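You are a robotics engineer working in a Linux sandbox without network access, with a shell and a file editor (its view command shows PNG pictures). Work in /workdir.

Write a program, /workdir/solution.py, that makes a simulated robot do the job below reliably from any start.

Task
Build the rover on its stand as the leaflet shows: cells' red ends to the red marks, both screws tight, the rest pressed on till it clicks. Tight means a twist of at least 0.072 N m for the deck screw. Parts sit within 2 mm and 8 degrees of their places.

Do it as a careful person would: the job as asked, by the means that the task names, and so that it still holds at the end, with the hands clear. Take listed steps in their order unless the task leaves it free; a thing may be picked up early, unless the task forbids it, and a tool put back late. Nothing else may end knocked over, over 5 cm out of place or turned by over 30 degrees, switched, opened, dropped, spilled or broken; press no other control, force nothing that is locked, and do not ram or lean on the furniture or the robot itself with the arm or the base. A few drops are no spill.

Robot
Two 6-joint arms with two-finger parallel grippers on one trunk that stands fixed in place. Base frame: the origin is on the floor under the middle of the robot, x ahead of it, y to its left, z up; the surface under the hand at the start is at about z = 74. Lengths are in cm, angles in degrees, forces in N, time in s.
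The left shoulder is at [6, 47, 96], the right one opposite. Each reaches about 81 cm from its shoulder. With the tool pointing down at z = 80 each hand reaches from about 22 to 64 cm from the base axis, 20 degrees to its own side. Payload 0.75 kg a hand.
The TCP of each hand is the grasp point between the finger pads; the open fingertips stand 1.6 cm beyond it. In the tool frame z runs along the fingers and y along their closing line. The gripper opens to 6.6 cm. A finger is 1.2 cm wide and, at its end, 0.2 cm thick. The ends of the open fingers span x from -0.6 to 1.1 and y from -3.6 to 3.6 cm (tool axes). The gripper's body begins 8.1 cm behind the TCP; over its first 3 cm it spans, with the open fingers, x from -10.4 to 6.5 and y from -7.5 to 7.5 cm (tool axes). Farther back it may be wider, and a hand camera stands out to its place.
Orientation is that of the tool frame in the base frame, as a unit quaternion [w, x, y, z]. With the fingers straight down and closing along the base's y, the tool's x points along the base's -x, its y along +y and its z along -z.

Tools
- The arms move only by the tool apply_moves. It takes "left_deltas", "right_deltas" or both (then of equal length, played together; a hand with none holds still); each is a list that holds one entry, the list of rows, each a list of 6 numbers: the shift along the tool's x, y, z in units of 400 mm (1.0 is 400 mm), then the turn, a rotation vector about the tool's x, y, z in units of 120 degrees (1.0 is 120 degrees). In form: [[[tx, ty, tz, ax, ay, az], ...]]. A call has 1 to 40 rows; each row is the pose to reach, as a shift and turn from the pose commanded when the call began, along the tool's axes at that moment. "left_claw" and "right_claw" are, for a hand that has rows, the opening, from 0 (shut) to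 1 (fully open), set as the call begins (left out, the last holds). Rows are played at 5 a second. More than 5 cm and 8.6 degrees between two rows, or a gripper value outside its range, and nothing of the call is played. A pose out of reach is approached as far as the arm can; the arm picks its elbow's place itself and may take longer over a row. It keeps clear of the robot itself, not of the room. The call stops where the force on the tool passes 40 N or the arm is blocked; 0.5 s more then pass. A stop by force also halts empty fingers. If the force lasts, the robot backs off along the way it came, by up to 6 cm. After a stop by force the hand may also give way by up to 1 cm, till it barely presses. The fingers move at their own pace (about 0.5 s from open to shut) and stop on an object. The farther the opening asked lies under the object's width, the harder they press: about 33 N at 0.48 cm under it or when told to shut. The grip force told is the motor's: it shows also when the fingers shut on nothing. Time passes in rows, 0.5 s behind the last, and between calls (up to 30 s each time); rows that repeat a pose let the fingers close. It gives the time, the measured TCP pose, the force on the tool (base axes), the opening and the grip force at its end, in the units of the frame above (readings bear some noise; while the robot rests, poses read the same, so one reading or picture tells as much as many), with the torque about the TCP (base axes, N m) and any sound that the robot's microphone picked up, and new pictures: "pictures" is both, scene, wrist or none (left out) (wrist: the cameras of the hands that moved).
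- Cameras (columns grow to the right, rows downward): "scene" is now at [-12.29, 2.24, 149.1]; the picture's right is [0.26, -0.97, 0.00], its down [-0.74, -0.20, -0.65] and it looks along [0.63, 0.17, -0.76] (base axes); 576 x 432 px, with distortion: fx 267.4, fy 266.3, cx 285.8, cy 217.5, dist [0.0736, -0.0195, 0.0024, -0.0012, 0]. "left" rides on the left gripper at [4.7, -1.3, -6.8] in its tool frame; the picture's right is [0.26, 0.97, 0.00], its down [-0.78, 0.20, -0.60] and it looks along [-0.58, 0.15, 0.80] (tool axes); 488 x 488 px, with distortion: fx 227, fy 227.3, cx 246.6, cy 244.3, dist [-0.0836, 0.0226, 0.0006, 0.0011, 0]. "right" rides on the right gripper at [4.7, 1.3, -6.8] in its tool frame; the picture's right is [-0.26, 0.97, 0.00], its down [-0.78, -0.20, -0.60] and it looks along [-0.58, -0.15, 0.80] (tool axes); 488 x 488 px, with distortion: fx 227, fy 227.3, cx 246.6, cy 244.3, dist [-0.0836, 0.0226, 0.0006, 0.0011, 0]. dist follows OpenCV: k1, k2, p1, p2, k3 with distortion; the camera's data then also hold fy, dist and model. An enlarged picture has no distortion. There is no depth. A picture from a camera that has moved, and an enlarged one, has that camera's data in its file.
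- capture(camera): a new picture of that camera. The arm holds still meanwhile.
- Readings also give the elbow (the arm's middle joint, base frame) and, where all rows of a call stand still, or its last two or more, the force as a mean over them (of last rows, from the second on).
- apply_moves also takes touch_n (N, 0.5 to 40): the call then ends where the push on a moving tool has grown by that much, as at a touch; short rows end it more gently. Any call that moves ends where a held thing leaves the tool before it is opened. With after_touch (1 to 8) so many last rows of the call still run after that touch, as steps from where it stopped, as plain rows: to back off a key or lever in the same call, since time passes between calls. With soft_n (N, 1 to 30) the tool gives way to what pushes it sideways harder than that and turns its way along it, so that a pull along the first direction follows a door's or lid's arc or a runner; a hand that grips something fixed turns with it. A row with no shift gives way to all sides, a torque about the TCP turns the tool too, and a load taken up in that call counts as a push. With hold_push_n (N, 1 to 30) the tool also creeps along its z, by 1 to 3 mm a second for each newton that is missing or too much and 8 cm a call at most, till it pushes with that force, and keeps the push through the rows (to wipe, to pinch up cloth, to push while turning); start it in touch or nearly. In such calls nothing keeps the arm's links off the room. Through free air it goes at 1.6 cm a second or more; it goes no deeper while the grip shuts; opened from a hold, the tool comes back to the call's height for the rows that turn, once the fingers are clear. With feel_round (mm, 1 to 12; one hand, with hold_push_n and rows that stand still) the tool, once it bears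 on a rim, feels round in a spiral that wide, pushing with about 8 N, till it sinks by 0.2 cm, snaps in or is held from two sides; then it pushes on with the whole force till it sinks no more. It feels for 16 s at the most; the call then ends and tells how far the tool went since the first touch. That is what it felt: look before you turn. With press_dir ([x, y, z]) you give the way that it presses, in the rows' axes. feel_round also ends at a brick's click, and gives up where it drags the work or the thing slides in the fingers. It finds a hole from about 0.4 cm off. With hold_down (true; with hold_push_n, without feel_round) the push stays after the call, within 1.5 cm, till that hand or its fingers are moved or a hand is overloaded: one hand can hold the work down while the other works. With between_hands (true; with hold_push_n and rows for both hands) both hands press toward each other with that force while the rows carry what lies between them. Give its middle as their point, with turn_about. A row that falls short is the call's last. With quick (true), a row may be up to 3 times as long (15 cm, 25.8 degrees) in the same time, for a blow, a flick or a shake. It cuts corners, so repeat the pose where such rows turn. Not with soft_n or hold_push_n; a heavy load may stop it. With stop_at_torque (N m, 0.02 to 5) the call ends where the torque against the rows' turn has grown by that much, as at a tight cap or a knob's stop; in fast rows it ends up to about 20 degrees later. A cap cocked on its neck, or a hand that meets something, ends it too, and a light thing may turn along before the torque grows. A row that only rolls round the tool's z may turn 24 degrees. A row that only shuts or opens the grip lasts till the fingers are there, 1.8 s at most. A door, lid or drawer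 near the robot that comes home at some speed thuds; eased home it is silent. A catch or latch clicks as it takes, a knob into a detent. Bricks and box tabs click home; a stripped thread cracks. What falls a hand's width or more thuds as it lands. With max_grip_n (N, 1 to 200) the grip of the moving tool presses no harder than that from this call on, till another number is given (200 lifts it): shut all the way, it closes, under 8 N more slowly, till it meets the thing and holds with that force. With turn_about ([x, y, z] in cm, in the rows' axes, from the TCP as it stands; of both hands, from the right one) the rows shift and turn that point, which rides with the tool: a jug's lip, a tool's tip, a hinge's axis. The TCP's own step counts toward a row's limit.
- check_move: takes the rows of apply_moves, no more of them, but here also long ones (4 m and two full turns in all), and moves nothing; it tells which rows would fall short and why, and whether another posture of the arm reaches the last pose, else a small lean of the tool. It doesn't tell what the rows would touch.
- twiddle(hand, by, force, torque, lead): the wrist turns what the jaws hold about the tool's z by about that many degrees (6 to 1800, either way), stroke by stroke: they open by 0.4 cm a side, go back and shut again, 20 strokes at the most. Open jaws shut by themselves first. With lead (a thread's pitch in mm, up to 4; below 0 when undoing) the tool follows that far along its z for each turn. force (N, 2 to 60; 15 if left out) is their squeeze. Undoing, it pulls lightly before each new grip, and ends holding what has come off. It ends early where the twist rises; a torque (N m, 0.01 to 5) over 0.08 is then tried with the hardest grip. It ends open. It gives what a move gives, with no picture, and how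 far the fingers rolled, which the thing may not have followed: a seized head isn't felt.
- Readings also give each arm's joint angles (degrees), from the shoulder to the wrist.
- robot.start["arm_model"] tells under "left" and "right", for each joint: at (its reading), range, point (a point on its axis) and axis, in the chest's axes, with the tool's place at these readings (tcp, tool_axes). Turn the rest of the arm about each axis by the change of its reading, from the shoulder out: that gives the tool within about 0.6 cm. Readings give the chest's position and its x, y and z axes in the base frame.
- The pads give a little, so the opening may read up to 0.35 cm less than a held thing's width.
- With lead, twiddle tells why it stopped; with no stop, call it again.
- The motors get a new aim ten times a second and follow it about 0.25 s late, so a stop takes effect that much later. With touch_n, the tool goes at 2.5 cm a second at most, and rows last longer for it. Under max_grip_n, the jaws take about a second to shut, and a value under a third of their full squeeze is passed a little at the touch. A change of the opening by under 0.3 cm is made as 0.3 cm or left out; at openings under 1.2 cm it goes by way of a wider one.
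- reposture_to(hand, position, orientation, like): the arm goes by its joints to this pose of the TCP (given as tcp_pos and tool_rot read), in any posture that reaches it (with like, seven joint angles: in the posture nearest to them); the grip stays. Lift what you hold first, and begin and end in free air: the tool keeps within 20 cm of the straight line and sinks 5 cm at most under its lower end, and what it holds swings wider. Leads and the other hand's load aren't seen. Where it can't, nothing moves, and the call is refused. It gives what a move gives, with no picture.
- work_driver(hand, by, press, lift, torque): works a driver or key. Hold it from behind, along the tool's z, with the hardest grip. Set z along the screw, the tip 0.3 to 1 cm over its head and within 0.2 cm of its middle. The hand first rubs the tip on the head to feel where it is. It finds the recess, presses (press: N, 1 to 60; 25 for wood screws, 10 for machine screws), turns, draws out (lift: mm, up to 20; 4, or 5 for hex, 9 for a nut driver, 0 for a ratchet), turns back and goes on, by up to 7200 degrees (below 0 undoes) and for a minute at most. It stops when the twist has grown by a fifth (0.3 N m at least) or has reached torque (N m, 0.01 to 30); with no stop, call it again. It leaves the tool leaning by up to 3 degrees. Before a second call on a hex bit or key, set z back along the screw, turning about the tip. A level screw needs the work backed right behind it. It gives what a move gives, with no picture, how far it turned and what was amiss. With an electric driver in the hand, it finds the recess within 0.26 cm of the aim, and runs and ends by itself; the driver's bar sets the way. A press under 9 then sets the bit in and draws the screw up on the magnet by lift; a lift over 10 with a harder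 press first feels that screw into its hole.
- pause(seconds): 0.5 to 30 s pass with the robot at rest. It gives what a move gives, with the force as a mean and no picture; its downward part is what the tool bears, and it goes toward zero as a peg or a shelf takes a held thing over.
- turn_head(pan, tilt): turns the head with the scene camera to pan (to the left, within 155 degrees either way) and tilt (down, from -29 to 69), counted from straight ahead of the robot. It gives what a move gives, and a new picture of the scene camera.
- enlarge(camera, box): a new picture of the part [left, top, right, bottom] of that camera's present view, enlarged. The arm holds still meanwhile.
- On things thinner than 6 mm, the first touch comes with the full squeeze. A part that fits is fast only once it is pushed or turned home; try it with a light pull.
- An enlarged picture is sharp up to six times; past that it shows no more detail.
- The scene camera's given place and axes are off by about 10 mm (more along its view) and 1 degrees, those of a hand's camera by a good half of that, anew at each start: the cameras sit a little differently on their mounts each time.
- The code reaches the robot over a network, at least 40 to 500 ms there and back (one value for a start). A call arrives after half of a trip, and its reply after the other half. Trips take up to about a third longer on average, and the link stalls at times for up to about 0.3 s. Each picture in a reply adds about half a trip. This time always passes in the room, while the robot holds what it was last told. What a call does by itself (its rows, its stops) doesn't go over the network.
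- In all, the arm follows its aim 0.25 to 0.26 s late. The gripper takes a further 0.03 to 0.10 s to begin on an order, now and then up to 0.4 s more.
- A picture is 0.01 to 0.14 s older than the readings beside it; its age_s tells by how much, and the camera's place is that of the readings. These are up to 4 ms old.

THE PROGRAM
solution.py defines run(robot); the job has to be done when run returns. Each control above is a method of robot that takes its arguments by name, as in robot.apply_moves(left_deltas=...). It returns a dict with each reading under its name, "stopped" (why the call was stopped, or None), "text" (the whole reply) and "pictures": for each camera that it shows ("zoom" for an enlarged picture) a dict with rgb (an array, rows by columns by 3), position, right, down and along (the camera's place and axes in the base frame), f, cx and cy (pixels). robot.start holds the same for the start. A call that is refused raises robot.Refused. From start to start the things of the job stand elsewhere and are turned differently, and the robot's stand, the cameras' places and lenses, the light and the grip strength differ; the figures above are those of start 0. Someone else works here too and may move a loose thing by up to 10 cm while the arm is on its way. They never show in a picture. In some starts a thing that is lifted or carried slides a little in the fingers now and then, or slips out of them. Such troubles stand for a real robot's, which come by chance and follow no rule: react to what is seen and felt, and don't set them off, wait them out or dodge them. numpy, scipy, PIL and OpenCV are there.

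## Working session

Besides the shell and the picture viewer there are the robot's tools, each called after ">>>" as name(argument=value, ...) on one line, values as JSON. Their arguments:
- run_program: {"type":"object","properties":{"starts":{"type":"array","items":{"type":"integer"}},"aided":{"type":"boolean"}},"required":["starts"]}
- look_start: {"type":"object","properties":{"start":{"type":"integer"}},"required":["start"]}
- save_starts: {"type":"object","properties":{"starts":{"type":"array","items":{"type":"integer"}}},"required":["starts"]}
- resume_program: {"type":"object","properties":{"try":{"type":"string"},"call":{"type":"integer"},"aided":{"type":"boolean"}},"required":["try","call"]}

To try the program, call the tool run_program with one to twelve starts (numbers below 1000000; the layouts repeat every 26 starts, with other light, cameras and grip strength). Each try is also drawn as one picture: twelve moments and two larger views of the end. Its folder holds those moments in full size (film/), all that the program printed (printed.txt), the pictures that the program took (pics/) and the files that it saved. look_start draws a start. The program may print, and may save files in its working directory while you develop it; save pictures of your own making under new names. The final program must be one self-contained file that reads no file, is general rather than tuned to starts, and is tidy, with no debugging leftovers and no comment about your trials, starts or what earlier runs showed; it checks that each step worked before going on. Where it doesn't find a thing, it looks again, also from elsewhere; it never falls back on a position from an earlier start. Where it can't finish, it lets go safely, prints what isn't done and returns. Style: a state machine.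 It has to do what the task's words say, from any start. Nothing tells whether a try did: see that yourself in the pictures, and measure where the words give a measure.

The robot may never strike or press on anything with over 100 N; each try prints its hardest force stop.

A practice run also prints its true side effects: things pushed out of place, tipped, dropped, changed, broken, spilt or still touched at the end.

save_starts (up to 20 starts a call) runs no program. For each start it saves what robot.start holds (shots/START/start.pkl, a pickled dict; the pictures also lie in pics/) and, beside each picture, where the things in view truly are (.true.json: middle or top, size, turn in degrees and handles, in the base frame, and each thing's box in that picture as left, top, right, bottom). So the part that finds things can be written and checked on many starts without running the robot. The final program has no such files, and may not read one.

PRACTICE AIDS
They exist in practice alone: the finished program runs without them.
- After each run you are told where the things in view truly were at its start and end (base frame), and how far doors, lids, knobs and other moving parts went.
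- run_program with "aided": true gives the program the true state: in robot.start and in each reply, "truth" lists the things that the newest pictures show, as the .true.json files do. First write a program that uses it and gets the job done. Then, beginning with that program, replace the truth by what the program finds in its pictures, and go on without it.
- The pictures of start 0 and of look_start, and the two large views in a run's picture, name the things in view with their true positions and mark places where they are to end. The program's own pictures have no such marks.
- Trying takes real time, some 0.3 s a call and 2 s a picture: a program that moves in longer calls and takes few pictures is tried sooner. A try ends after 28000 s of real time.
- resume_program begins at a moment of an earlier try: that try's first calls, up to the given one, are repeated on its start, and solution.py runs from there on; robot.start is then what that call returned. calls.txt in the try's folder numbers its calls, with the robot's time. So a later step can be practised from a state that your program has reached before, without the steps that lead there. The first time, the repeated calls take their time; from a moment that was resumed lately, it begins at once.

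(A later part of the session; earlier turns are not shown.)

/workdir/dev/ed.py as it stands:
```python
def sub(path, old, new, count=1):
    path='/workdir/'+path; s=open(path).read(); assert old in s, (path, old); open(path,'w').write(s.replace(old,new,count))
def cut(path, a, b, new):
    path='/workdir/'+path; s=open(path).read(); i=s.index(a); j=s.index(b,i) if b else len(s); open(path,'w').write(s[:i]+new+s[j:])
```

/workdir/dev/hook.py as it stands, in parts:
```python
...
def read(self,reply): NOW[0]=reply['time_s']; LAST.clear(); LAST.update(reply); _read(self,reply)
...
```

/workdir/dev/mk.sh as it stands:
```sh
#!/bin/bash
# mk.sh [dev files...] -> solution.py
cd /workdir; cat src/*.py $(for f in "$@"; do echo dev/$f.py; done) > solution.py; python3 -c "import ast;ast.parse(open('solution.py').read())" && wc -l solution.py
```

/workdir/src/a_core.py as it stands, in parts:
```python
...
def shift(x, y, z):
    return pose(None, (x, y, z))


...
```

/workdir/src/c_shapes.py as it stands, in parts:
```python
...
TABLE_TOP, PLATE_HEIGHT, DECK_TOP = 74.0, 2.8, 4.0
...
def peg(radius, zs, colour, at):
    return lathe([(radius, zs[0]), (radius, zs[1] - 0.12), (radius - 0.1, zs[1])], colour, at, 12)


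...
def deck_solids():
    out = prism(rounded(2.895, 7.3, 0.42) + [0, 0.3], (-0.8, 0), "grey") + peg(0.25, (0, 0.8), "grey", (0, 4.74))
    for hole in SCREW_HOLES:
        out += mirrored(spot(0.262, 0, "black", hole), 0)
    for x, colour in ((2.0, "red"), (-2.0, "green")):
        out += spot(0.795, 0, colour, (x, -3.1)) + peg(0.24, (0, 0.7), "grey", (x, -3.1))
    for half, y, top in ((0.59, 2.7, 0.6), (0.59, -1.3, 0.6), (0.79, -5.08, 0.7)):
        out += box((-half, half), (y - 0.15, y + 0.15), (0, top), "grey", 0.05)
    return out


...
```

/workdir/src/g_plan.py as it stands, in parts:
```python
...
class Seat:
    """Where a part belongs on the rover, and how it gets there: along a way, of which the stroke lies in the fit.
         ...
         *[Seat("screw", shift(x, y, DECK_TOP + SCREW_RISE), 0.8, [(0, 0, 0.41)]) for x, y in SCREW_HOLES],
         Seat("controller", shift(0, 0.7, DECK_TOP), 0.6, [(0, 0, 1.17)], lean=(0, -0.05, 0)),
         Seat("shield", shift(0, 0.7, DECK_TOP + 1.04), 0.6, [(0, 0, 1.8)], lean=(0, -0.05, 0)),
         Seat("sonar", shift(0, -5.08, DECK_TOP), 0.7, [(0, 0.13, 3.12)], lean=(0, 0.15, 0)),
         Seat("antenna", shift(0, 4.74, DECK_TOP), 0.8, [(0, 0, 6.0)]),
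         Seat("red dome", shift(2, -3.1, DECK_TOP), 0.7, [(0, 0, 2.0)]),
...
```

```bash
cd /workdir && sed -n 1,330p src/h_job.py
```

```text
# ---------------------------------------------------------------- the job

MEDIUM, CREEP = (1.2, 4.0), (0.3, 2.0)
PUSHES, MOST_FORCE = (8, 14, 19, 24, 28), 31  # N
DRIVING_PUSHES = (4, 8, 12, 12, 12, 12, 15, 15, 15)
PATIENCE = 10  # failures in a row


class Search:
    """Where, across its way, a fit may really be; every try that catches makes its surroundings less likely."""

    PLACES = np.array(list(itertools.product(np.linspace(-0.4, 0.4, 41), repeat=2)))

    def __init__(self, way, scale=1.0):
        self.across, self.scale = np.linalg.svd(way[None])[2][1:], scale
        self.chances = (1 + (self.PLACES ** 2).sum(1) / 0.16 ** 2) ** -2

    def best(self):
        return self.scale * self.PLACES[ndimage.gaussian_filter(self.chances.reshape(41, 41), 3).argmax()] @ self.across

    def missed(self, offset):
        self.chances *= 1 - 0.6 * np.exp(-((self.PLACES - self.across @ offset / self.scale) ** 2).sum(1) / 0.11 ** 2)


class Job:
    """A state machine: each state is a method that does one step, checks it, and gives the next state."""

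    def __init__(self, robot):
        self.robot, self.bench, self.todo = robot, Bench(robot), list(SEATS)
        self.arm, self.plan, self.failures, self.shunned = self.bench.arms[0], None, 0, []
        self.last_seen, self.sought, self.undone, self.calibrated, self.grip_width = {}, [], [], False, 0
        self.slack_screws = []

    def run(self, state=None):
        state = state or self.survey
        while state:
            try:
                state = state()
            except (Trouble, self.robot.Refused) as trouble:
                print(f"{state.__name__}: {trouble}")
                self.failures += 1
                state = self.recover if self.failures < PATIENCE + 3 else None
        self.undone += ["a screw is not tight"] * len(self.slack_screws)
        for line in self.undone + [f"the {seat.kind} is not fitted" for seat in self.todo]:
            print("Not done:", line)

    def use(self, arm):
        """Makes an arm the one at work; the other is parked."""
        self.bench.park(self.bench.other(arm))
        self.arm = arm
        return arm

    def face(self, point, distances):
        """Brings the nearer hand's camera to bear on a point. Gives the arm, or None if neither can do that."""
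        bench = self.bench
        for arm in sorted(bench.arms, key=lambda arm: norm(SHOULDER[arm.hand] - point) + 15 * arm.parked):
            if len(bench.viewpoints(arm, point, distances)):
                bench.go_and_face(self.use(arm), point, distances)
                return arm
        return None

    def lose(self, part):
        self.last_seen[part.kind] = part.centre
        self.bench.loose = [other for other in self.bench.loose if other is not part]

    def survey(self):
        bench = self.bench
        for arm in bench.arms:
            bench.park(arm)
        self.robot.turn_head(pan=0, tilt=52)
        view = bench.overview()
        bench.find_station(view)
        bench.survey(view)
        return self.calibrate

    def calibrate(self):
        """Each arm learns its errors from views of its fingers and of the chassis, then checks the parts on its side."""
        bench = self.bench
        for arm in bench.arms:
            self.use(arm)
            for opening in (FULL_OPENING, 3.5, 2.0):
                arm.set_opening(opening)
                bench.see_fingers(arm)
            arm.set_opening(FULL_OPENING)
            middle = bench.rover[:3, 3]
            bench.go_and_face(arm, middle, (14, 18))
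            postures, visited = bench.viewpoints(arm, middle, (9, 13)), []
            for _ in range(10):
                if bench.see_rover(arm):
                    visited.append(arm.joints)
                if len(visited) == 6:
                    break
                apart = np.linalg.norm(postures[:, None] - np.array(visited + [arm.joints]), axis=2).min(1)
                best = (np.minimum(apart, 80) - 0.2 * np.linalg.norm(postures - arm.joints, axis=1)).argmax()
                bench.go(arm, postures[best])
                postures = np.delete(postures, best, 0)
            if len(visited) < 3:
                raise Trouble(f"the {arm.hand} hand's camera does not show the chassis")
            self.inspect([part for part in bench.loose if (part.centre[1] > 0) == (arm.hand == "left")], arm)
        self.calibrated = True
        return self.choose

    def inspect(self, parts, arm=None):
        """Takes a close look at parts, and strikes off those that aren't there."""
        bench, distances = self.bench, (10, 14, 18)
        while parts := [part for part in parts if not part.inspected and part in bench.loose]:
            part = min(parts, key=lambda part: norm(part.centre - self.arm.tips()[:3, 3]))
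            if arm and len(bench.viewpoints(arm, part.centre, distances)):
                bench.go_and_face(arm, part.centre, distances)
            elif arm or not self.face(part.centre, distances):
                self.lose(part)
                continue
            for other in parts:
                x, y, z = apply(inv(self.arm.eye()), other.centre)
                if other is part or (np.hypot(x, y) < 0.7 * z and z < 24):
                    bench.see_part(self.arm, other, 2.5)
            if not part.inspected:
                self.lose(part)

    def later_obstacles(self, part):
        """What will be on the bench when a part's turn comes."""
        bench, kinds = self.bench, [seat.kind for seat in self.todo]
        earlier = self.todo[:kinds.index(part.kind) + kinds.count(part.kind) - 1]
        gone = [other for other in bench.loose if other.kind in kinds[:kinds.index(part.kind)]]
        return bench.things(gone) + [Thing(seat.kind, bench.rover @ seat.pose) for seat in earlier]

    def choose(self):
        """Decides what comes next: to find a missing part, to shift one that will be hard to get at, or to fit one."""
        if self.arm.load is self.bench.driver:
            return self.drive if self.slack_screws and self.failures not in (4, PATIENCE - 2) else self.return_driver
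        if not self.todo or self.failures >= PATIENCE:
            return self.finish
        bench, seat = self.bench, self.todo[0]
        if self.slack_screws and seat.kind != "screw" and self.failures < PATIENCE - 2:
            return self.take_driver
        self.inspect(bench.loose)
        for kind in (other.kind for other in self.todo):
            if bench.missing(kind) > 0 and (kind == seat.kind or kind not in self.sought):
                self.sought.append(kind)
                return self.hunt
        for part in bench.loose:
            if not part.vetted and part.shifts < 2 and part.kind in (other.kind for other in self.todo):
                cost = pick_cost(bench, part, self.later_obstacles(part))
                if cost > AWKWARD:
                    self.plan = shift_plan(bench, part)
                    if self.plan.cost + 2 < cost:
                        return self.pick
                part.vetted = True
        parts = [part for part in bench.loose if part.kind == seat.kind]
        self.plan = best_plan(bench, [part for part in parts if part.perched] or parts, seat, self.shunned)
        return self.pick

    def hunt(self):
        """Looks for a missing part: where it was last, then from the head, then all over the table with the hands."""
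        bench, kind = self.bench, self.sought[-1]

        def confirmed(candidates):
            for part in candidates:
                bench.loose.append(part)
                self.inspect([part])
                if part in bench.loose:
                    return True
            return False

        def scan(place):
            arm = self.face(place, (14, 18))
            if not arm:
                return False
            view = arm.camera.look(arm.eye(), place[None], 11)
            return (confirmed(bench.candidates(view, kind, 2, RESTS[kind], 0.55, arm.fingers()))
                    or confirmed(bench.perched_candidates(view, kind, arm.fingers())))

        def from_the_head():
            for arm in bench.arms:
                bench.park(arm)
            return confirmed(bench.candidates(bench.overview(), kind, 3, RESTS[kind], 0.5))

        last = self.last_seen.get(kind, apply(bench.rover, 10 * EY)) * [1, 1, 0] + (TABLE_TOP + 2) * EZ
        grid = np.array(list(itertools.product(range(26, 72, 14), range(-63, 64, 14), [TABLE_TOP + 1])), float)
        grid = sorted(grid[bench.inside(grid) > -8], key=lambda place: norm(place - last))
        if scan(last) or from_the_head() or any(map(scan, grid)):
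            self.sought = [other for other in self.sought if other != kind]
        elif kind == self.todo[0].kind:
            raise Trouble(f"the {kind} is nowhere to be seen")
        return self.choose

    def touch_table(self, tips):
        """Lowers the fingertips from near a pose onto the table, and learns their height from that."""
        arm = self.arm
        down = shift(0, 0, -over_table(tips, arm.opening)) @ tips
        arm.slide(shift(0, 0, -0.15) @ down, CREEP, free=False)
        arm.push(down, 0 * EZ, -3 * EZ, np.zeros(3), 2)
        note('  touch', over_table(arm.tips(), arm.opening).round(2))
        arm.touches(lambda state: arm.tips(None, state), np.zeros(3), -EZ, over_table(arm.tips(), arm.opening))

    def pick(self):
        bench, plan, arm, part = self.bench, self.plan, self.use(self.plan.arm), self.plan.part
        tips = part.pose @ plan.pick
        bench.go(arm, arm.solve(backed(tips, way_in(tips))), plan.opening)
        part.inspected = False
        for share in (0.35, 0):
            if not bench.see_part(arm, part, 0.8) and not part.inspected:
                self.shunned.append(plan.grasp)
                raise Trouble(f"the {part.kind} is not where it was")
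            tips = part.pose @ plan.pick
            arm.slide(backed(tips, share * way_in(tips)), MEDIUM if share else SLOW)
        arm.settle(tips, (0.1, 1))
        for _ in range(3 if part.kind == "screw" and not part.perched else 0):
            self.touch_table(tips)
            bench.see_part(arm, part, 0.5)
            tips = part.pose @ plan.pick
            note('  off', (tips - arm.tips())[:3, 3])
            if abs((tips - arm.tips())[:2, 3] @ unit(tips[:2, 0])) < 0.15:
                break
            arm.slide(shift(0, 0, 0.4) @ arm.tips())
            arm.settle(shift(0, 0, 0.15) @ tips)
        part.inspected = False
        arm.set_opening(0)
        if not (-0.4 < arm.opening - plan.width < 0.15 if plan.width else arm.opening > 0.15):
            self.shunned.append(plan.grasp)
            raise Trouble(f"the grip on the {part.kind} is {arm.opening} cm wide, which doesn't fit")
        arm.carry(part, shift(*(inv(arm.tips()) @ tips)[:3, 3] * [1, 0, 1]) @ inv(plan.grasp))
        self.grip_width = arm.opening
        bench.loose.remove(part)
        arm.slide(shift(0, 0, 2.5) @ arm.tips(), (0.8, 3))
        return self.carry if plan.width else self.set_down

    def see_load(self, view=None):
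        """Finds how the part sits in the fingers, where it may have slid."""
        bench, arm = self.bench, self.arm
        if not bench.see_load(arm, view) and not bench.see_load(arm, None, SLID_DOUBTS):
            raise Trouble(f"the {arm.load.kind} can't be made out in the fingers")

    def carry(self):
        """Brings the part over its goal; if the way it is held doesn't allow for that goal, another is planned."""
        bench, arm, seat = self.bench, self.arm, self.todo[0]

        def lead_in():
            return bench.rover[:3, :3] @ seat.way * (seat.stroke + 1.5) if self.plan.direct else -2.5 * EZ

        self.see_load()
        for _ in range(3):
            tips = self.plan.goal @ inv(arm.held())
            if hand_costs(arm, tips, arm.opening + RELEASE_SLACK, bench.things(), lead_in(), HELD_GIVE, RELEASE_SLACK) == np.inf:
                self.plan = best_plan(bench, [arm.load], seat, self.shunned)
            if not self.plan.direct:
                return self.set_down
            before = arm.held()
            bench.go(arm, arm.solve(backed(self.plan.goal @ inv(before), lead_in())))
            self.see_load()
            if path_lengths(np.array([before, arm.held()]), 0.3, 4)[0] < 1:
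                return self.insert
        raise Trouble(f"the {seat.kind} does not stay put in the fingers")

    def release(self, slack):
        """Opens the fingers a little and draws the hand back."""
        arm = self.arm
        arm.relax()
        if arm.shut and arm.opening > 0.2:
            arm.set_opening(arm.opening + slack + 0.1)
        arm.carry(None)
        tips = arm.tips()
        arm.slide(backed(tips, way_in(tips)), MEDIUM)

    def set_down(self):
        """Puts the part down on the table."""
        bench, arm, part, plan = self.bench, self.arm, self.arm.load, self.plan
        bench.go(arm, arm.solve(shift(0, 0, 2.5) @ plan.goal @ inv(arm.held())))
        if plan.width:
            self.see_load()
        arm.slide(shift(0, 0, -0.05) @ plan.goal @ inv(arm.held()), free=False)
        part.pose = laid(part.kind, arm.tips() @ arm.held())
        part.perched, part.vetted, part.shifts = False, bool(plan.width), part.shifts + (not plan.width)
        bench.loose.append(part)
        self.release(PICK_SLACK)
        bench.see_part(arm, part, 1.5)
        return self.choose

    def look_at_rover(self, arm, points):
        """Finds the rover anew, which may have slid on its stand, in a close view of some points. Gives the view."""
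        bench, view = self.bench, arm.camera.look(arm.eye(), points, 2.5)
        arm.shaken(bench.rover[:3, 3])
        if not bench.see_rover(arm, view) and not bench.see_rover(arm):
            raise Trouble("the rover can't be made out")
        view.eye = arm.eye()
        return view

    def land(self, arm, tips, way):
        """Sets shut fingertips on the rover, from a little way off."""
        self.look_at_rover(arm, apply(self.bench.rover, self.bench.built.hull))
        arm.settle(backed(tips, 0.8 * way), (0.1, 1))
        arm.slide(tips, CREEP, free=False)

    def steady(self, tips, place, force):
        """Has the other hand hold the rover down, which would tip on its stand when pressed at a place."""
        bench, helper = self.bench, self.bench.other(self.arm)
        poses = [self.arm.tips(), tips, backed(tips, way_in(tips))]
        hold, firmness = holding_pose(bench, self.arm, poses, apply(inv(bench.rover), place), force)
        note('  hold', firmness, firmness and apply(inv(bench.rover), hold[:3, 3]), firmness and round(angle_between(hold[:3, 2], -EZ)))
        if firmness and self.failures < 4:
            bench.go(helper, helper.solve(backed(hold, -2 * EZ)), 0)
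            self.land(helper, hold, -EZ)
            helper.push(hold, 0 * EZ, -firmness * EZ, np.zeros(3))
            note('  held', (helper.tips() - hold)[:3, 3], helper.force)

    def ease_off(self):
        """Takes the hand away that held the rover down."""
        bench, helper = self.bench, self.bench.other(self.arm)
        if not helper.parked and bench.room(helper, helper.joints) < 1:
            helper.relax()
            helper.slide(shift(0, 0, 2) @ helper.tips(), MEDIUM)
        bench.park(helper)

    def press(self, tips, point):
        """Pushes harder and harder till there is a click."""
        arm, thrust = self.arm, self.bench.rover[:3, :3] @ self.todo[0].thrust
        for before, force in zip((0,) + PUSHES, PUSHES):
            if "snap" not in arm.heard and norm(arm.force) < MOST_FORCE:
                arm.push(tips, thrust * before, thrust * force, point)
                report(self, force)

    def lower(self, goal, way, stroke, look, search, tries):
        """Lowers the load along a way into a fit. Where it catches on the rim, lifts it, looks again and tries beside that.

        Yields the pose meant for the fingertips whenever the load seems to have gone in."""
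        arm, middle = self.arm, self.arm.load.shape.bounds.mean((0, 1)) * (self.arm.load is not self.bench.driver)

        def tips(short):
```

```bash
cd /workdir && sed -n 330,600p src/h_job.py; cat dev/hook.py
```

```text
        def tips(short):
            return shift(*aside - way * short) @ goal @ inv(arm.held())

        def carried(state):
            return arm.tips(None, state) @ arm.held(state)

        def offset():
            return apply(carried(arm.state), middle) - apply(goal, middle)

        stages = [(stroke - past, lag) for past, lag in ((0.45, 0.25), (1.2, 0.5)) if stroke > past + 0.1]
        stages.append((0, np.clip(0.15 * stroke, min(0.35, 0.6 * stroke), 0.8)))
        for attempt in range(tries):
            aside = search.best()
            arm.slide(tips(stroke + 0.35))
            look(attempt > 0)
            arm.settle(tips(stroke + 0.3), (0.045, 0.5))
            search.missed(offset())
            report(self, f'aim {(100 * self.bench.rover[:3, :3].T @ aside).round().astype(int)}', goal)
            for short, lag in stages:
                arm.slide(tips(short), CREEP, free=False)
                if not short and arm.load.kind != "screw":
                    arm.push(tips(0), way * 0, way * 3, apply(arm.held(), middle), 2)
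                report(self, round(short, 2), goal)
                if -offset() @ way > short + lag and "snap" not in arm.heard:
                    break
            else:
                yield tips(0)
            gap = -offset() @ way
            arm.relax()
            if abs(gap - stroke) < 0.3:
                arm.touches(carried, middle, way, gap - stroke)
            arm.slide(shift(*way * (-offset() @ way - stroke - 0.4)) @ arm.tips())

    def insert(self):
        """Brings the part into its seat, presses it home if it is one that clicks, and lets go."""
        bench, arm, part, seat, goal = self.bench, self.arm, self.arm.load, self.todo[0], self.plan.goal
        way, spot = bench.rover[:3, :3] @ seat.way, seat.spots[0]

        def look(after_catch):
            view = self.look_at_rover(arm, apply(goal, part.shape.hull))
            if after_catch:
                self.see_load(view if part.shape.radius > 2 else None)

        self.look_at_rover(arm, apply(bench.rover, bench.built.hull))
        if seat.tips_rover:
            self.steady(goal @ inv(arm.held()), apply(goal, spot), -seat.thrust[2] * (19 if seat.clicks else 8))
        arm.heard = ""
        for tips in self.lower(goal, way, seat.stroke, look, Search(way), 16):
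            if seat.clicks:
                self.press(tips, apply(arm.held(), spot))
            gap = (apply(goal, spot) - apply(arm.tips() @ arm.held(), spot)) @ way
            if "snap" in arm.heard or gap < 0.6 * seat.stroke:
                break
        else:
            self.shunned.append(inv(arm.held()))
            self.plan = Shift(bench, part, arm)
            raise Trouble(f"the {part.kind} does not go into its place")
        part.pose, part.perched = bench.rover @ seat.pose, True
        bench.loose.append(part)
        self.release(RELEASE_SLACK)
        return self.check

    def check(self):
        """Looks whether the part that was put in is in its place."""
        bench, arm, seat, part = self.bench, self.arm, self.todo[0], self.plan.part
        goal, clicked = bench.rover @ seat.pose, "snap" in arm.heard
        view = self.look_at_rover(arm, apply(goal, part.shape.hull))
        fit = locate(view, part.shape, [goal], 0.7, (0.15, 0.15, 0.15, 3, 3, 3), bench.hiding(arm) + drawn(bench.things([part])))
        note('  check', clicked, fit and (round(fit.score, 2), log6(inv(goal) @ fit.pose)))
        if not clicked and (not fit or fit.score < 0.45 or path_lengths(np.array([goal, fit.pose]), 0.45, 8)[0] > 1):
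            part.inspected = False
            raise Trouble(f"the {part.kind} is not in its place")
        return self.poke if seat.clicks and not clicked else self.advance

    def poke(self):
        """Presses the part home with shut fingertips."""
        bench, seat = self.bench, self.todo[0]
        way = bench.rover[:3, :3] @ seat.way
        for spot in apply(bench.rover @ seat.pose, seat.spots[1:] if len(seat.spots) > 1 else seat.spots):
            self.ease_off()
            _, arm, tips, _ = pressing_pose(bench.arms, [spot], [0], way, bench.things())
            if arm:
                bench.go(self.use(arm), arm.solve(backed(tips, 2 * way)), 0)
                if seat.tips_rover:
                    self.steady(tips, spot, -seat.thrust[2] * 19)
                arm.heard = ""
                self.land(arm, tips, way)
                self.poking = tips
                self.press(tips, np.zeros(3))
                arm.relax()
                arm.slide(backed(tips, 2.5 * way), MEDIUM)
                if "snap" in arm.heard:
                    return self.advance
        self.undone.append(f"the {seat.kind} has not clicked")
        return self.advance

    def advance(self):
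        seat = self.todo.pop(0)
        self.bench.loose.remove(self.plan.part)
        self.bench.add_to_rover(Thing(seat.kind, self.bench.rover @ seat.pose))
        self.slack_screws += self.bench.fitted[-1:] if seat.kind == "screw" else []
        self.failures, self.shunned = 0, []
        self.ease_off()
        return self.choose

    def take_driver(self):
        """Takes the driver out of its holder."""
        bench, driver = self.bench, self.bench.driver
        arm = self.face(driver.centre, (16, 20))
        if not arm or not bench.see_part(arm, driver, 2.5):
            raise Trouble("the driver is not where it was")
        bench.see_part(arm, bench.holder, 1.0)
        arm, grasp = driver_grasp(bench, [screw.pose[:3, 3] for screw in self.slack_screws])
        tips = driver.pose @ grasp
        bench.go(self.use(arm), arm.solve(backed(tips, 2 * way_in(tips))), FULL_OPENING)
        for share in (1, 0):
            if not bench.see_part(arm, driver, 1.0):
                raise Trouble("the driver is not where it was")
            bench.see_part(arm, bench.holder, 1.0)
            tips = driver.pose @ grasp
            arm.slide(backed(tips, share * way_in(tips)), MEDIUM)
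        arm.settle(tips, (0.1, 1))
        arm.set_opening(0)
        if abs(arm.opening - DRIVER_WIDTH) > 0.4:
            raise Trouble(f"the grip on the driver is {arm.opening} cm wide, which doesn't fit")
        arm.carry(driver, inv(grasp))
        arm.weight, self.grip_width = DRIVER_WEIGHT, arm.opening
        bench.fixtures.remove(driver)
        arm.slide(shift(0, 0, DRIVER_LIFT) @ arm.tips(), (0.8, 3))
        return self.choose

    def see_driver(self):
        """Finds how the driver sits in the fingers."""
        self.see_load()
        self.arm.carry(self.arm.load, self.arm.held(), GRIP_DOUBTS)
        self.bench.see_bit(self.arm)

    def watch_bit(self, head):
        """Has the other hand's camera look at the bit, which is over a screw's head, from two sides."""
        bench, arm, helper = self.bench, self.arm, self.bench.other(self.arm)
        postures = bench.viewpoints(helper, head, (5, 8, 11), (20, 40, 55, 70))
        sights, seen_from = unit((helper.tips(postures) @ helper.mount)[:, :3, 3] - head), []
        costs = 3 * ramp(sights[:, 2] - 0.6) + 0.3 * bench.random.random(len(postures))
        for _ in range(min(4, len(postures))):
            alike = sum(abs(unit(sights[:, :2]) @ side) for side in seen_from)
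            best = (costs + 2 * alike + np.linalg.norm(postures - helper.joints, axis=1) / 300).argmin()
            costs += np.exp(-np.linalg.norm(sights - sights[best], axis=1) / 0.2)
            bench.go(helper, postures[best])
            view = helper.camera.look(helper.eye(), np.array([head, head + 4 * EZ]), 3.5)
            helper.shaken(bench.rover[:3, 3])
            if bench.see_rover(helper) and bench.see_rover(helper, view):
                view.eye = helper.eye()
                seen_from += [unit(sights[best, :2])] if bench.watch_bit(arm, view) else []
                note('  bit', len(seen_from), bench.rover[:3, :3].T @ ((arm.tips() @ arm.held())[:3, 3] - head), sights[best])
            if len(seen_from) == 2:
                break

    def drive(self):
        """Sets the bit in a screw's head and presses, which starts the driver, till its clutch clicks."""
        bench, arm, screw = self.bench, self.arm, self.slack_screws[0]
        head = apply(screw.pose, 0.41 * EZ)
        self.see_driver()
        goal, cost = driving_pose(bench, arm, inv(arm.held()), head)
        if cost == np.inf:
            self.failures += 1
            return self.return_driver

        def tips(height):
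            return shift(*aside + height * EZ) @ goal @ inv(arm.held())

        def height():
            return (arm.tips() @ arm.held())[2, 3] - head[2]

        aside = bench.random.normal(0, 0.04 * self.failures, 3) * [1, 1, 0]
        bench.go(arm, arm.solve(tips(1.3)))
        arm.shaken(bench.rover[:3, 3])
        bench.see_rover(arm)
        self.see_driver()
        arm.settle(tips(1.0), (0.15, 0.7))
        self.watch_bit(head)
        self.steady(tips(-0.9), head, 15)
        arm.settle(tips(0.35), (0.05, 0.5))
        arm.heard = ""
        arm.slide(tips(-0.2), CREEP, free=False)
        for before, force in zip((0,) + DRIVING_PUSHES, DRIVING_PUSHES):
            clicked = "click" in arm.heard
            arm.push(tips(np.clip(height(), -1.0, 0)), -before * EZ, -force * EZ, arm.held()[:3, 3])
            report(self, force, goal)
            if clicked:
                break
        tight = "click" in arm.heard and height() < -0.45
        arm.relax()
        arm.slide(shift(0, 0, 1.3 - height()) @ arm.tips())
        self.ease_off()
        if not tight:
            raise Trouble("the driver has not tightened the screw")
        screw.pose = shift(0, 0, -SCREW_RISE) @ screw.pose
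        self.slack_screws.pop(0)
        self.failures = 0
        return self.choose

    def return_driver(self):
        """Stands the driver back in its holder."""
        bench, arm, driver, holder = self.bench, self.arm, self.bench.driver, self.bench.holder
        depth = holder.shape.high[2] - IN_HOLDER[2, 3]

        def look(_=None):
            self.see_driver()
            bench.see_part(arm, holder, 1.0)
            goal[:3, 3] = (holder.pose @ IN_HOLDER)[:3, 3]

        goal = driver.pose.copy()
        self.see_driver()
        bench.go(arm, arm.solve(shift(0, 0, depth + 1.5) @ goal @ inv(arm.held())))
        look()
        if next(self.lower(goal, -EZ, depth, look, Search(-EZ, 2.5), 10), None) is None:
            raise Trouble("the driver does not go into its holder")
        arm.weight = 0.0
        self.release(FULL_OPENING)
        bench.fixtures.append(driver)
        if not bench.see_part(arm, driver, 1.0):
            self.undone.append("the driver does not seem to stand in its holder")
        return self.choose

    def recover(self):
        """Gets the arms into a known state, clear of things."""
        bench, arm = self.bench, self.arm
        for some in bench.arms:
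            if some is arm or not some.in_step:
                some.renew_aim()
        if arm.load and arm.opening < max(self.grip_width - 0.6, 0.12):
            arm.load.pose = arm.tips() @ arm.held()
            self.lose(arm.load)
            arm.carry(None)
        if arm.load and bench.room(arm, arm.joints) < 0.5:
            arm.slide(shift(0, 0, 2) @ arm.tips())
        elif not arm.load and bench.fitted and bench.room(arm, arm.joints) < 1.5:
            self.release(PICK_SLACK)
        self.ease_off()
        if arm.load and arm.load is not bench.driver:
            if self.plan.width and self.failures % 2 and self.failures < PATIENCE:
                return self.carry
            self.plan = Shift(bench, arm.load, arm)
            if self.plan.cost < np.inf:
                return self.set_down
            raise Trouble(f"there is no place to put the {arm.load.kind} down")
        return self.choose if self.calibrated or self.failures >= PATIENCE else self.survey

    def finish(self):
        for arm in self.bench.arms:
            self.bench.park(arm)


def run(robot):
    Job(robot).run()
# ---- development only
import pickle,time,os,traceback,re
np.set_printoptions(suppress=True,precision=2,linewidth=200)
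os.makedirs('o',exist_ok=True); NOTE=open('notes.txt','w'); T0=time.time(); NPIC=[0]; NOW=[0.]; CALLS=[0]
def note(*a): print(*a,file=NOTE,flush=True)
def show(v,g=.8): return np.ascontiguousarray((np.clip(v.image/1.15,0,1)**g*255).astype(np.uint8)[...,::-1])
def keep(v): return dict(image=v.image.astype(np.float16),focal=v.focal,centre=v.centre,eye=v.eye.copy())
def name_of(shape): return next((k for k,s in SHAPES.items() if s is shape),'fingers' if len(shape.planes)==2 else 'built')
_locate=locate; QUIET=[True]
def locate(view,shape,guesses,reach,spread,others=(),tries=3,sampled=False):
    t0=time.time(); f=_locate(view,shape,guesses,reach,spread,others,tries,sampled)
    if view.size.max()<1000 and not QUIET[0]:
        NPIC[0]+=1; n=NPIC[0]; im=show(view); t=f.pose if f else guesses[0]
        view.cover(others); s=Sketch(view,shape,t,500)
        for u in s.at: cv2.circle(im,tuple(np.round(u*8).astype(int)),5,(255,0,255),-1,cv2.LINE_AA,3)
        txt=f'{n} {name_of(shape)} {f.score if f else -1:.2f}'; cv2.putText(im,txt,(3,20),0,.7,(255,0,0),2); cv2.imwrite(f'o/{n:04d}.jpg',im)
        note('   #'+txt,f'sh{f.share if f else 0:.2f}',step_to(guesses[0],t,shape.centre),f'n{len(guesses)} r{reach:.1f} {time.time()-t0:.1f}s')
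        pickle.dump(dict(jpg=cv2.imencode('.jpg',(np.clip(view.image/1.5,0,1)*255).astype(np.uint8),[1,97])[1],focal=view.focal,centre=view.centre,eye=view.eye,shape=name_of(shape),
            guesses=np.array(guesses),reach=reach,spread=spread,pose=t,others=[(name_of(s),p) for s,p in others],opening=[a.opening for a in JOB[0].bench.arms],done=len(JOB[0].bench.fitted),rover=JOB[0].bench.rover),open(f'o/{n:04d}.pkl','wb'))
    return f
_read=Arm.read; LAST={}
def read(self,reply): NOW[0]=reply['time_s']; LAST.clear(); LAST.update(reply); _read(self,reply)
Arm.read=read
JOB=[None]
def traced(name):
    f=getattr(Job,name)
    @functools.wraps(f)
    def g(self,*a):
        if name=='choose': checkpoint(self)
        JOB[0]=self; QUIET[0]=name=='survey'; p=self.plan
        note(f'{name} t{NOW[0]:.0f} w{time.time()-T0:.0f}',self.todo[0].kind if self.todo else '',*([p.arm.hand,f'cost {p.cost:.1f} direct {p.direct} {p.part.kind} tilt {angle_between((p.part.pose@p.pick)[:3,2],-EZ):.0f}>{angle_between((p.goal@p.grasp)[:3,2],-EZ):.0f} w{p.width} at',p.part.centre.round()] if name=='pick' else []))
        try: return f(self,*a)
        except Exception as e:
            note('  !!',repr(e))
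            if not isinstance(e,Trouble): traceback.print_exc()
            raise
    setattr(Job,name,g)
for _n in 'survey calibrate choose hunt pick carry set_down insert check poke take_driver drive return_driver recover finish'.split():
    if hasattr(Job,_n): traced(_n)
def report(job,force,goal=None):
    b,p=job.bench,job.plan; a=job.arm; R=b.rover; goal=p.goal if goal is None else goal; sh=SHAPES['bit' if a.load is b.driver else p.part.kind]; F=np.array(LAST[a.hand+'_wrist_force']); text=a.heard
    loc=lambda t,g:np.r_[R[:3,:3].T@step_to(g,t,sh.centre)[:3],R[:3,:3].T@step_to(g,t,sh.centre)[3:]]; I=lambda v:v.round().astype(int)
    if not a.load: note(f' P {force}',I(100*R[:3,:3].T@(a.tips()-job.poking)[:3,3]),'F',I(F),text); return
    t=a.tips()@a.held(); m=loc(t,goal); note(f' R {force}: m',I(m[:3]*100),f'{norm(m[3:]):.1f}','F',I(F),text,f'#{NPIC[0]}')
SEEN=[0,'feel',26]
_play=Arm.play; TQ=open('torque.txt','w')
def play(self,aims,opening=None,**o):
    t=_play(self,aims,opening,**o); h=self.hand
    print(HANDS.index(h),*np.r_[inverse(h,self.aim),self.joints,LAST[h+'_wrist_force'],LAST[h+'_torque']].round(3),file=TQ,flush=True); return t
Arm.play=play

import sys,types,glob,io
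def brief(t): return ' | '.join(l for l in t.split('\n') if l and not re.match('(left|right)_|chest|head |time_s|(left|right) joints allow|stops so far',l))
class Proxy:
    def __init__(s,r): s.r=r; s.start=r.start; s.Refused=r.Refused
    def __getattr__(s,n):
        f=getattr(s.r,n)
        def g(**k):
            CALLS[0]+=1; r=f(**k)
            if 'time_s' in r: NOW[0]=r['time_s']
            t=brief(r.get('text',''))
            if t and n!='enlarge': note('   >',CALLS[0],n,t[:400])
            return r
        return g
ROBOT=[None]
class Pk(pickle.Pickler):
    def persistent_id(s,o):
        if isinstance(o,Proxy): return ('robot',0)
        if isinstance(o,type) and globals().get(o.__name__) is o and o.__module__==__name__: return ('class',o.__name__)
        if isinstance(o,Shape): return next((('shape',k) for k,v in SHAPES.items() if v is o),None)
        if isinstance(o,Seat): return ('seat',SEATS.index(o))
        if isinstance(o,Plan): return ('none',0)
class Up(pickle.Unpickler):
    def persistent_load(s,p): return {'robot':lambda k:ROBOT[0],'class':lambda k:globals()[k],'shape':lambda k:SHAPES[k],'seat':lambda k:SEATS[k],'none':lambda k:None}[p[0]](p[1])
def checkpoint(job):
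    with open(f'ck_{NOW[0]:.1f}.pkl','wb') as f: Pk(f).dump((job,CALLS[0],NOW[0],[a.reading for a in job.bench.arms]))
    note('CK call',CALLS[0])
def start_number():
    m=re.search(r'start(\d+)',os.getcwd()); return int(m.group(1)) if m else -1
def get_job(robot):
    "a fresh job, or the one saved at the moment that is resumed"
    ROBOT[0]=Proxy(robot)
    if robot.start['time_s']<1: return Job(ROBOT[0]),False
    fs=sorted(glob.glob(f'/workdir/runs/*_start{start_number()}*/ck_*.pkl'),key=lambda f:abs(float(f.split('ck_')[1][:-4])-robot.start['time_s']))
    job,CALLS[0],NOW[0],_=Up(open(fs[0],'rb')).load(); note('resumed',fs[0],robot.start['time_s'],[a.reading[:3,3]-robot.start.get(a.hand+'_tcp_pos',0) for a in job.bench.arms])
    for k,v in Job(Fresh(job)).__dict__.items(): job.__dict__.setdefault(k,v)
    for t in job.bench.things(): t.__dict__.setdefault('vetted',False); t.__dict__.setdefault('shifts',0)
    for a in job.bench.arms: a.heard=''; a.force=np.zeros(3)
    if job.bench.driver.pose[2,3]>76 and job.bench.driver in job.bench.fixtures: job.bench.driver.pose=job.bench.holder.pose@IN_HOLDER
    job.calibrated=True
    JOB[0]=job; return job,True
class Fresh:
    def __init__(s,job): s.start=pickle.load(open('/workdir/shots/0/start.pkl','rb'))
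def run(robot):
    job,resumed=get_job(robot); job.run(job.choose if resumed else None)
_print=print
def print(*a,**k):
    if k: return _print(*a,**k)
    if str(a[0]).startswith('Not done') and 'not fitted' in str(a[1]): return
    _print(str(a[0])[:70],*a[1:])
def snap(job,name,pts,margin=1.5,arm=None):
    a=arm or job.arm; v=a.camera.look(a.eye(),np.array(pts),margin); cv2.imwrite(name+'.jpg',show(v)); pickle.dump(keep(v),open(name+'.pkl','wb')); return v
```

```bash
cd /workdir && cat > /tmp/p.py <<'E'
exec(open('/workdir/dev/ed.py').read())
sub('src/c_shapes.py','peg(0.25, (0, 0.8), "grey", (0, 4.74))','peg(0.25, (0, 0.8), "grey", (0, 5.09))')
sub('src/c_shapes.py','((0.59, 2.7, 0.6), (0.59, -1.3, 0.6), (0.79, -5.08, 0.7))','((0.59, 2.88, 0.6), (0.59, -1.12, 0.6), (0.79, -4.89, 0.7))')
sub('src/g_plan.py','Seat("controller", shift(0, 0.7, DECK_TOP)','Seat("controller", shift(0, 0.88, DECK_TOP)')
sub('src/g_plan.py','Seat("shield", shift(0, 0.7, DECK_TOP + 1.04)','Seat("shield", shift(0, 0.57, DECK_TOP + 1.04)')
sub('src/g_plan.py','Seat("sonar", shift(0, -5.08, DECK_TOP)','Seat("sonar", shift(0, -4.89, DECK_TOP)')
sub('src/g_plan.py','Seat("antenna", shift(0, 4.74, DECK_TOP)','Seat("antenna", shift(0, 5.09, DECK_TOP)')
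E
python3 /tmp/p.py; dev/mk.sh hook; cat dev/t28.py; timeout 550 python3 dev/t28.py '033*' '028*' 2>&1 | tail -40
```

```text
2690 solution.py
__name__='x'
exec(open('/workdir/dev/t25.py').read())
def seated(k): s=SEATS[k]; return moved(s.pose,SOLIDS[s.kind])
D=SOLIDS['deck']; up=lambda x:moved(SEATS[7].pose,x)
groups={'peg':(8,12,up(D[1:2])),'holes':(8,20,up(D[2:6])),'red':(8,14,up(D[6:8])),'green':(8,14,up(D[8:10])),'nubR':(8,10,up(D[10:11])),'nubF':(8,10,up(D[11:12])),'nubS':(8,12,up(D[12:13])),'plate':(8,20,up(D[:1])),
 'ctrl':(11,20,seated(10)),'shield':(12,20,seated(11)),'sonar':(13,20,seated(12)),'bumper':(7,20,seated(6)),'m0':(2,20,seated(0)),'m1':(2,20,seated(1)),'c0':(4,20,seated(2)),'c1':(4,20,seated(3)),'cell0':(6,20,seated(4)),'cell1':(6,20,seated(5)),
 'ant':(14,20,seated(13)),'rd':(15,20,seated(14)),'gd':(16,20,seated(15)),'w0':(17,20,seated(16)),'w1':(18,20,seated(17))}
acc={g:[] for g in groups}; seen=[]
for pat in sys.argv[1:]:
  for f,d in cases(pat,'built',(7,)):
    n=d['done']-1; v=view_of(d); e=np.r_[(inv(d['rover'])@v.eye)[:3,3],n]
    if n<7 or any(norm(e-x)<0.9 for x in seen): continue
    seen.append(e); o=[]; k=0
    for nm,p in d['others']:
        if nm=='fingers': o.append((Shape(finger_solids(d['opening'][int((inv(p)@d['eye'])[1,3]>0)])[k%2]),p)); k+=1
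        elif nm in SHAPES: o.append((SHAPES[nm],p))
    base=Shape(SOLIDS['chassis']+[p for k in range(7) for p in seated(k)]+(up(D[:1]+D[2:10]) if n>7 else []))
    tops=[(Shape(seated(k)),d['pose']) for k in range(10,n)]
    v.cover(o+tops); fit=refine(v,base,d['pose'],d['pose'],np.diag([10]*3+[1]*3),(4,3,1.5),600)
    if not fit or fit.score<0.65: continue
    R=fit.pose
    for g,(a,b,sol) in groups.items():
        if not a<=n<=b: continue
        S=Shape(sol); kind={'ctrl':10,'shield':11,'sonar':12,'bumper':6,'m0':0,'m1':1,'c0':2,'c1':3,'cell0':4,'cell1':5,'ant':13,'rd':14,'gd':15,'w0':16,'w1':17}.get(g,7)
        rest=[(Shape(seated(k)),R) for k in range(n) if k!=kind and k not in (8,9)]
        f2=_locate(v,S,[R],0.5,(.3,.3,.1,.2,.2,.2),o+rest+[(SHAPES['chassis'],R)])
        if f2 and f2.score>0.6 and f2.share>0.4:
            s=R[:3,:3].T@step_to(R,f2.pose,S.centre)[:3]; I=R[:3,:3].T@f2.information[:3,:3]@R[:3,:3]; u=unit(e[:3]-S.centre)
            acc[g].append((s,np.linalg.inv(np.linalg.inv(I+1e-3*np.eye(3))+.03**2*np.eye(3)+np.outer(u,u)*.3**2)))
print(len(seen))
for g,L in acc.items():
    if not L: continue
    w=np.ones(len(L))
    for _ in range(5):
        I=sum(k*i for k,(s,i) in zip(w,L))+np.eye(3)*4; m=np.linalg.solve(I,sum(k*i@s for k,(s,i) in zip(w,L))); w=np.array([1/(1+(s-m)@i@(s-m)/6) for s,i in L])
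    print(g,len(L),m,np.sqrt(np.diag(np.linalg.inv(I))),f'{w.mean():.2f}')
42
peg 12 [ 0.02 -0.03 -0.06] [0.01 0.01 0.04] 0.67
red 26 [-0.01  0.    0.01] [0.01 0.01 0.01] 0.99
green 26 [ 0.  0. -0.] [0.01 0.01 0.01] 0.99
nubR 7 [ 0.06  0.06 -0.06] [0.03 0.02 0.05] 0.46
nubF 9 [0.06 0.03 0.26] [0.02 0.02 0.03] 0.62
nubS 10 [ 0.06 -0.03 -0.02] [0.03 0.03 0.05] 0.33
plate 23 [ 0.   -0.   -0.01] [0.01 0.01 0.02] 0.84
ctrl 6 [-0.01 -0.   -0.11] [0.01 0.02 0.04] 0.92
shield 11 [-0.01  0.03 -0.05] [0.01 0.01 0.02] 0.98
sonar 6 [-0.01  0.01 -0.03] [0.01 0.03 0.03] 0.91
bumper 10 [-0.   -0.   -0.01] [0.01 0.02 0.02] 0.98
m0 3 [0.   0.03 0.02] [0.02 0.02 0.03] 0.96
m1 9 [-0.    0.04 -0.01] [0.01 0.01 0.02] 0.92
c0 17 [-0.02 -0.01  0.  ] [0.01 0.01 0.02] 0.97
c1 20 [-0.01 -0.01  0.01] [0.01 0.01 0.02] 0.98
cell0 3 [ 0.05 -0.06 -0.04] [0.04 0.03 0.05] 0.92
```

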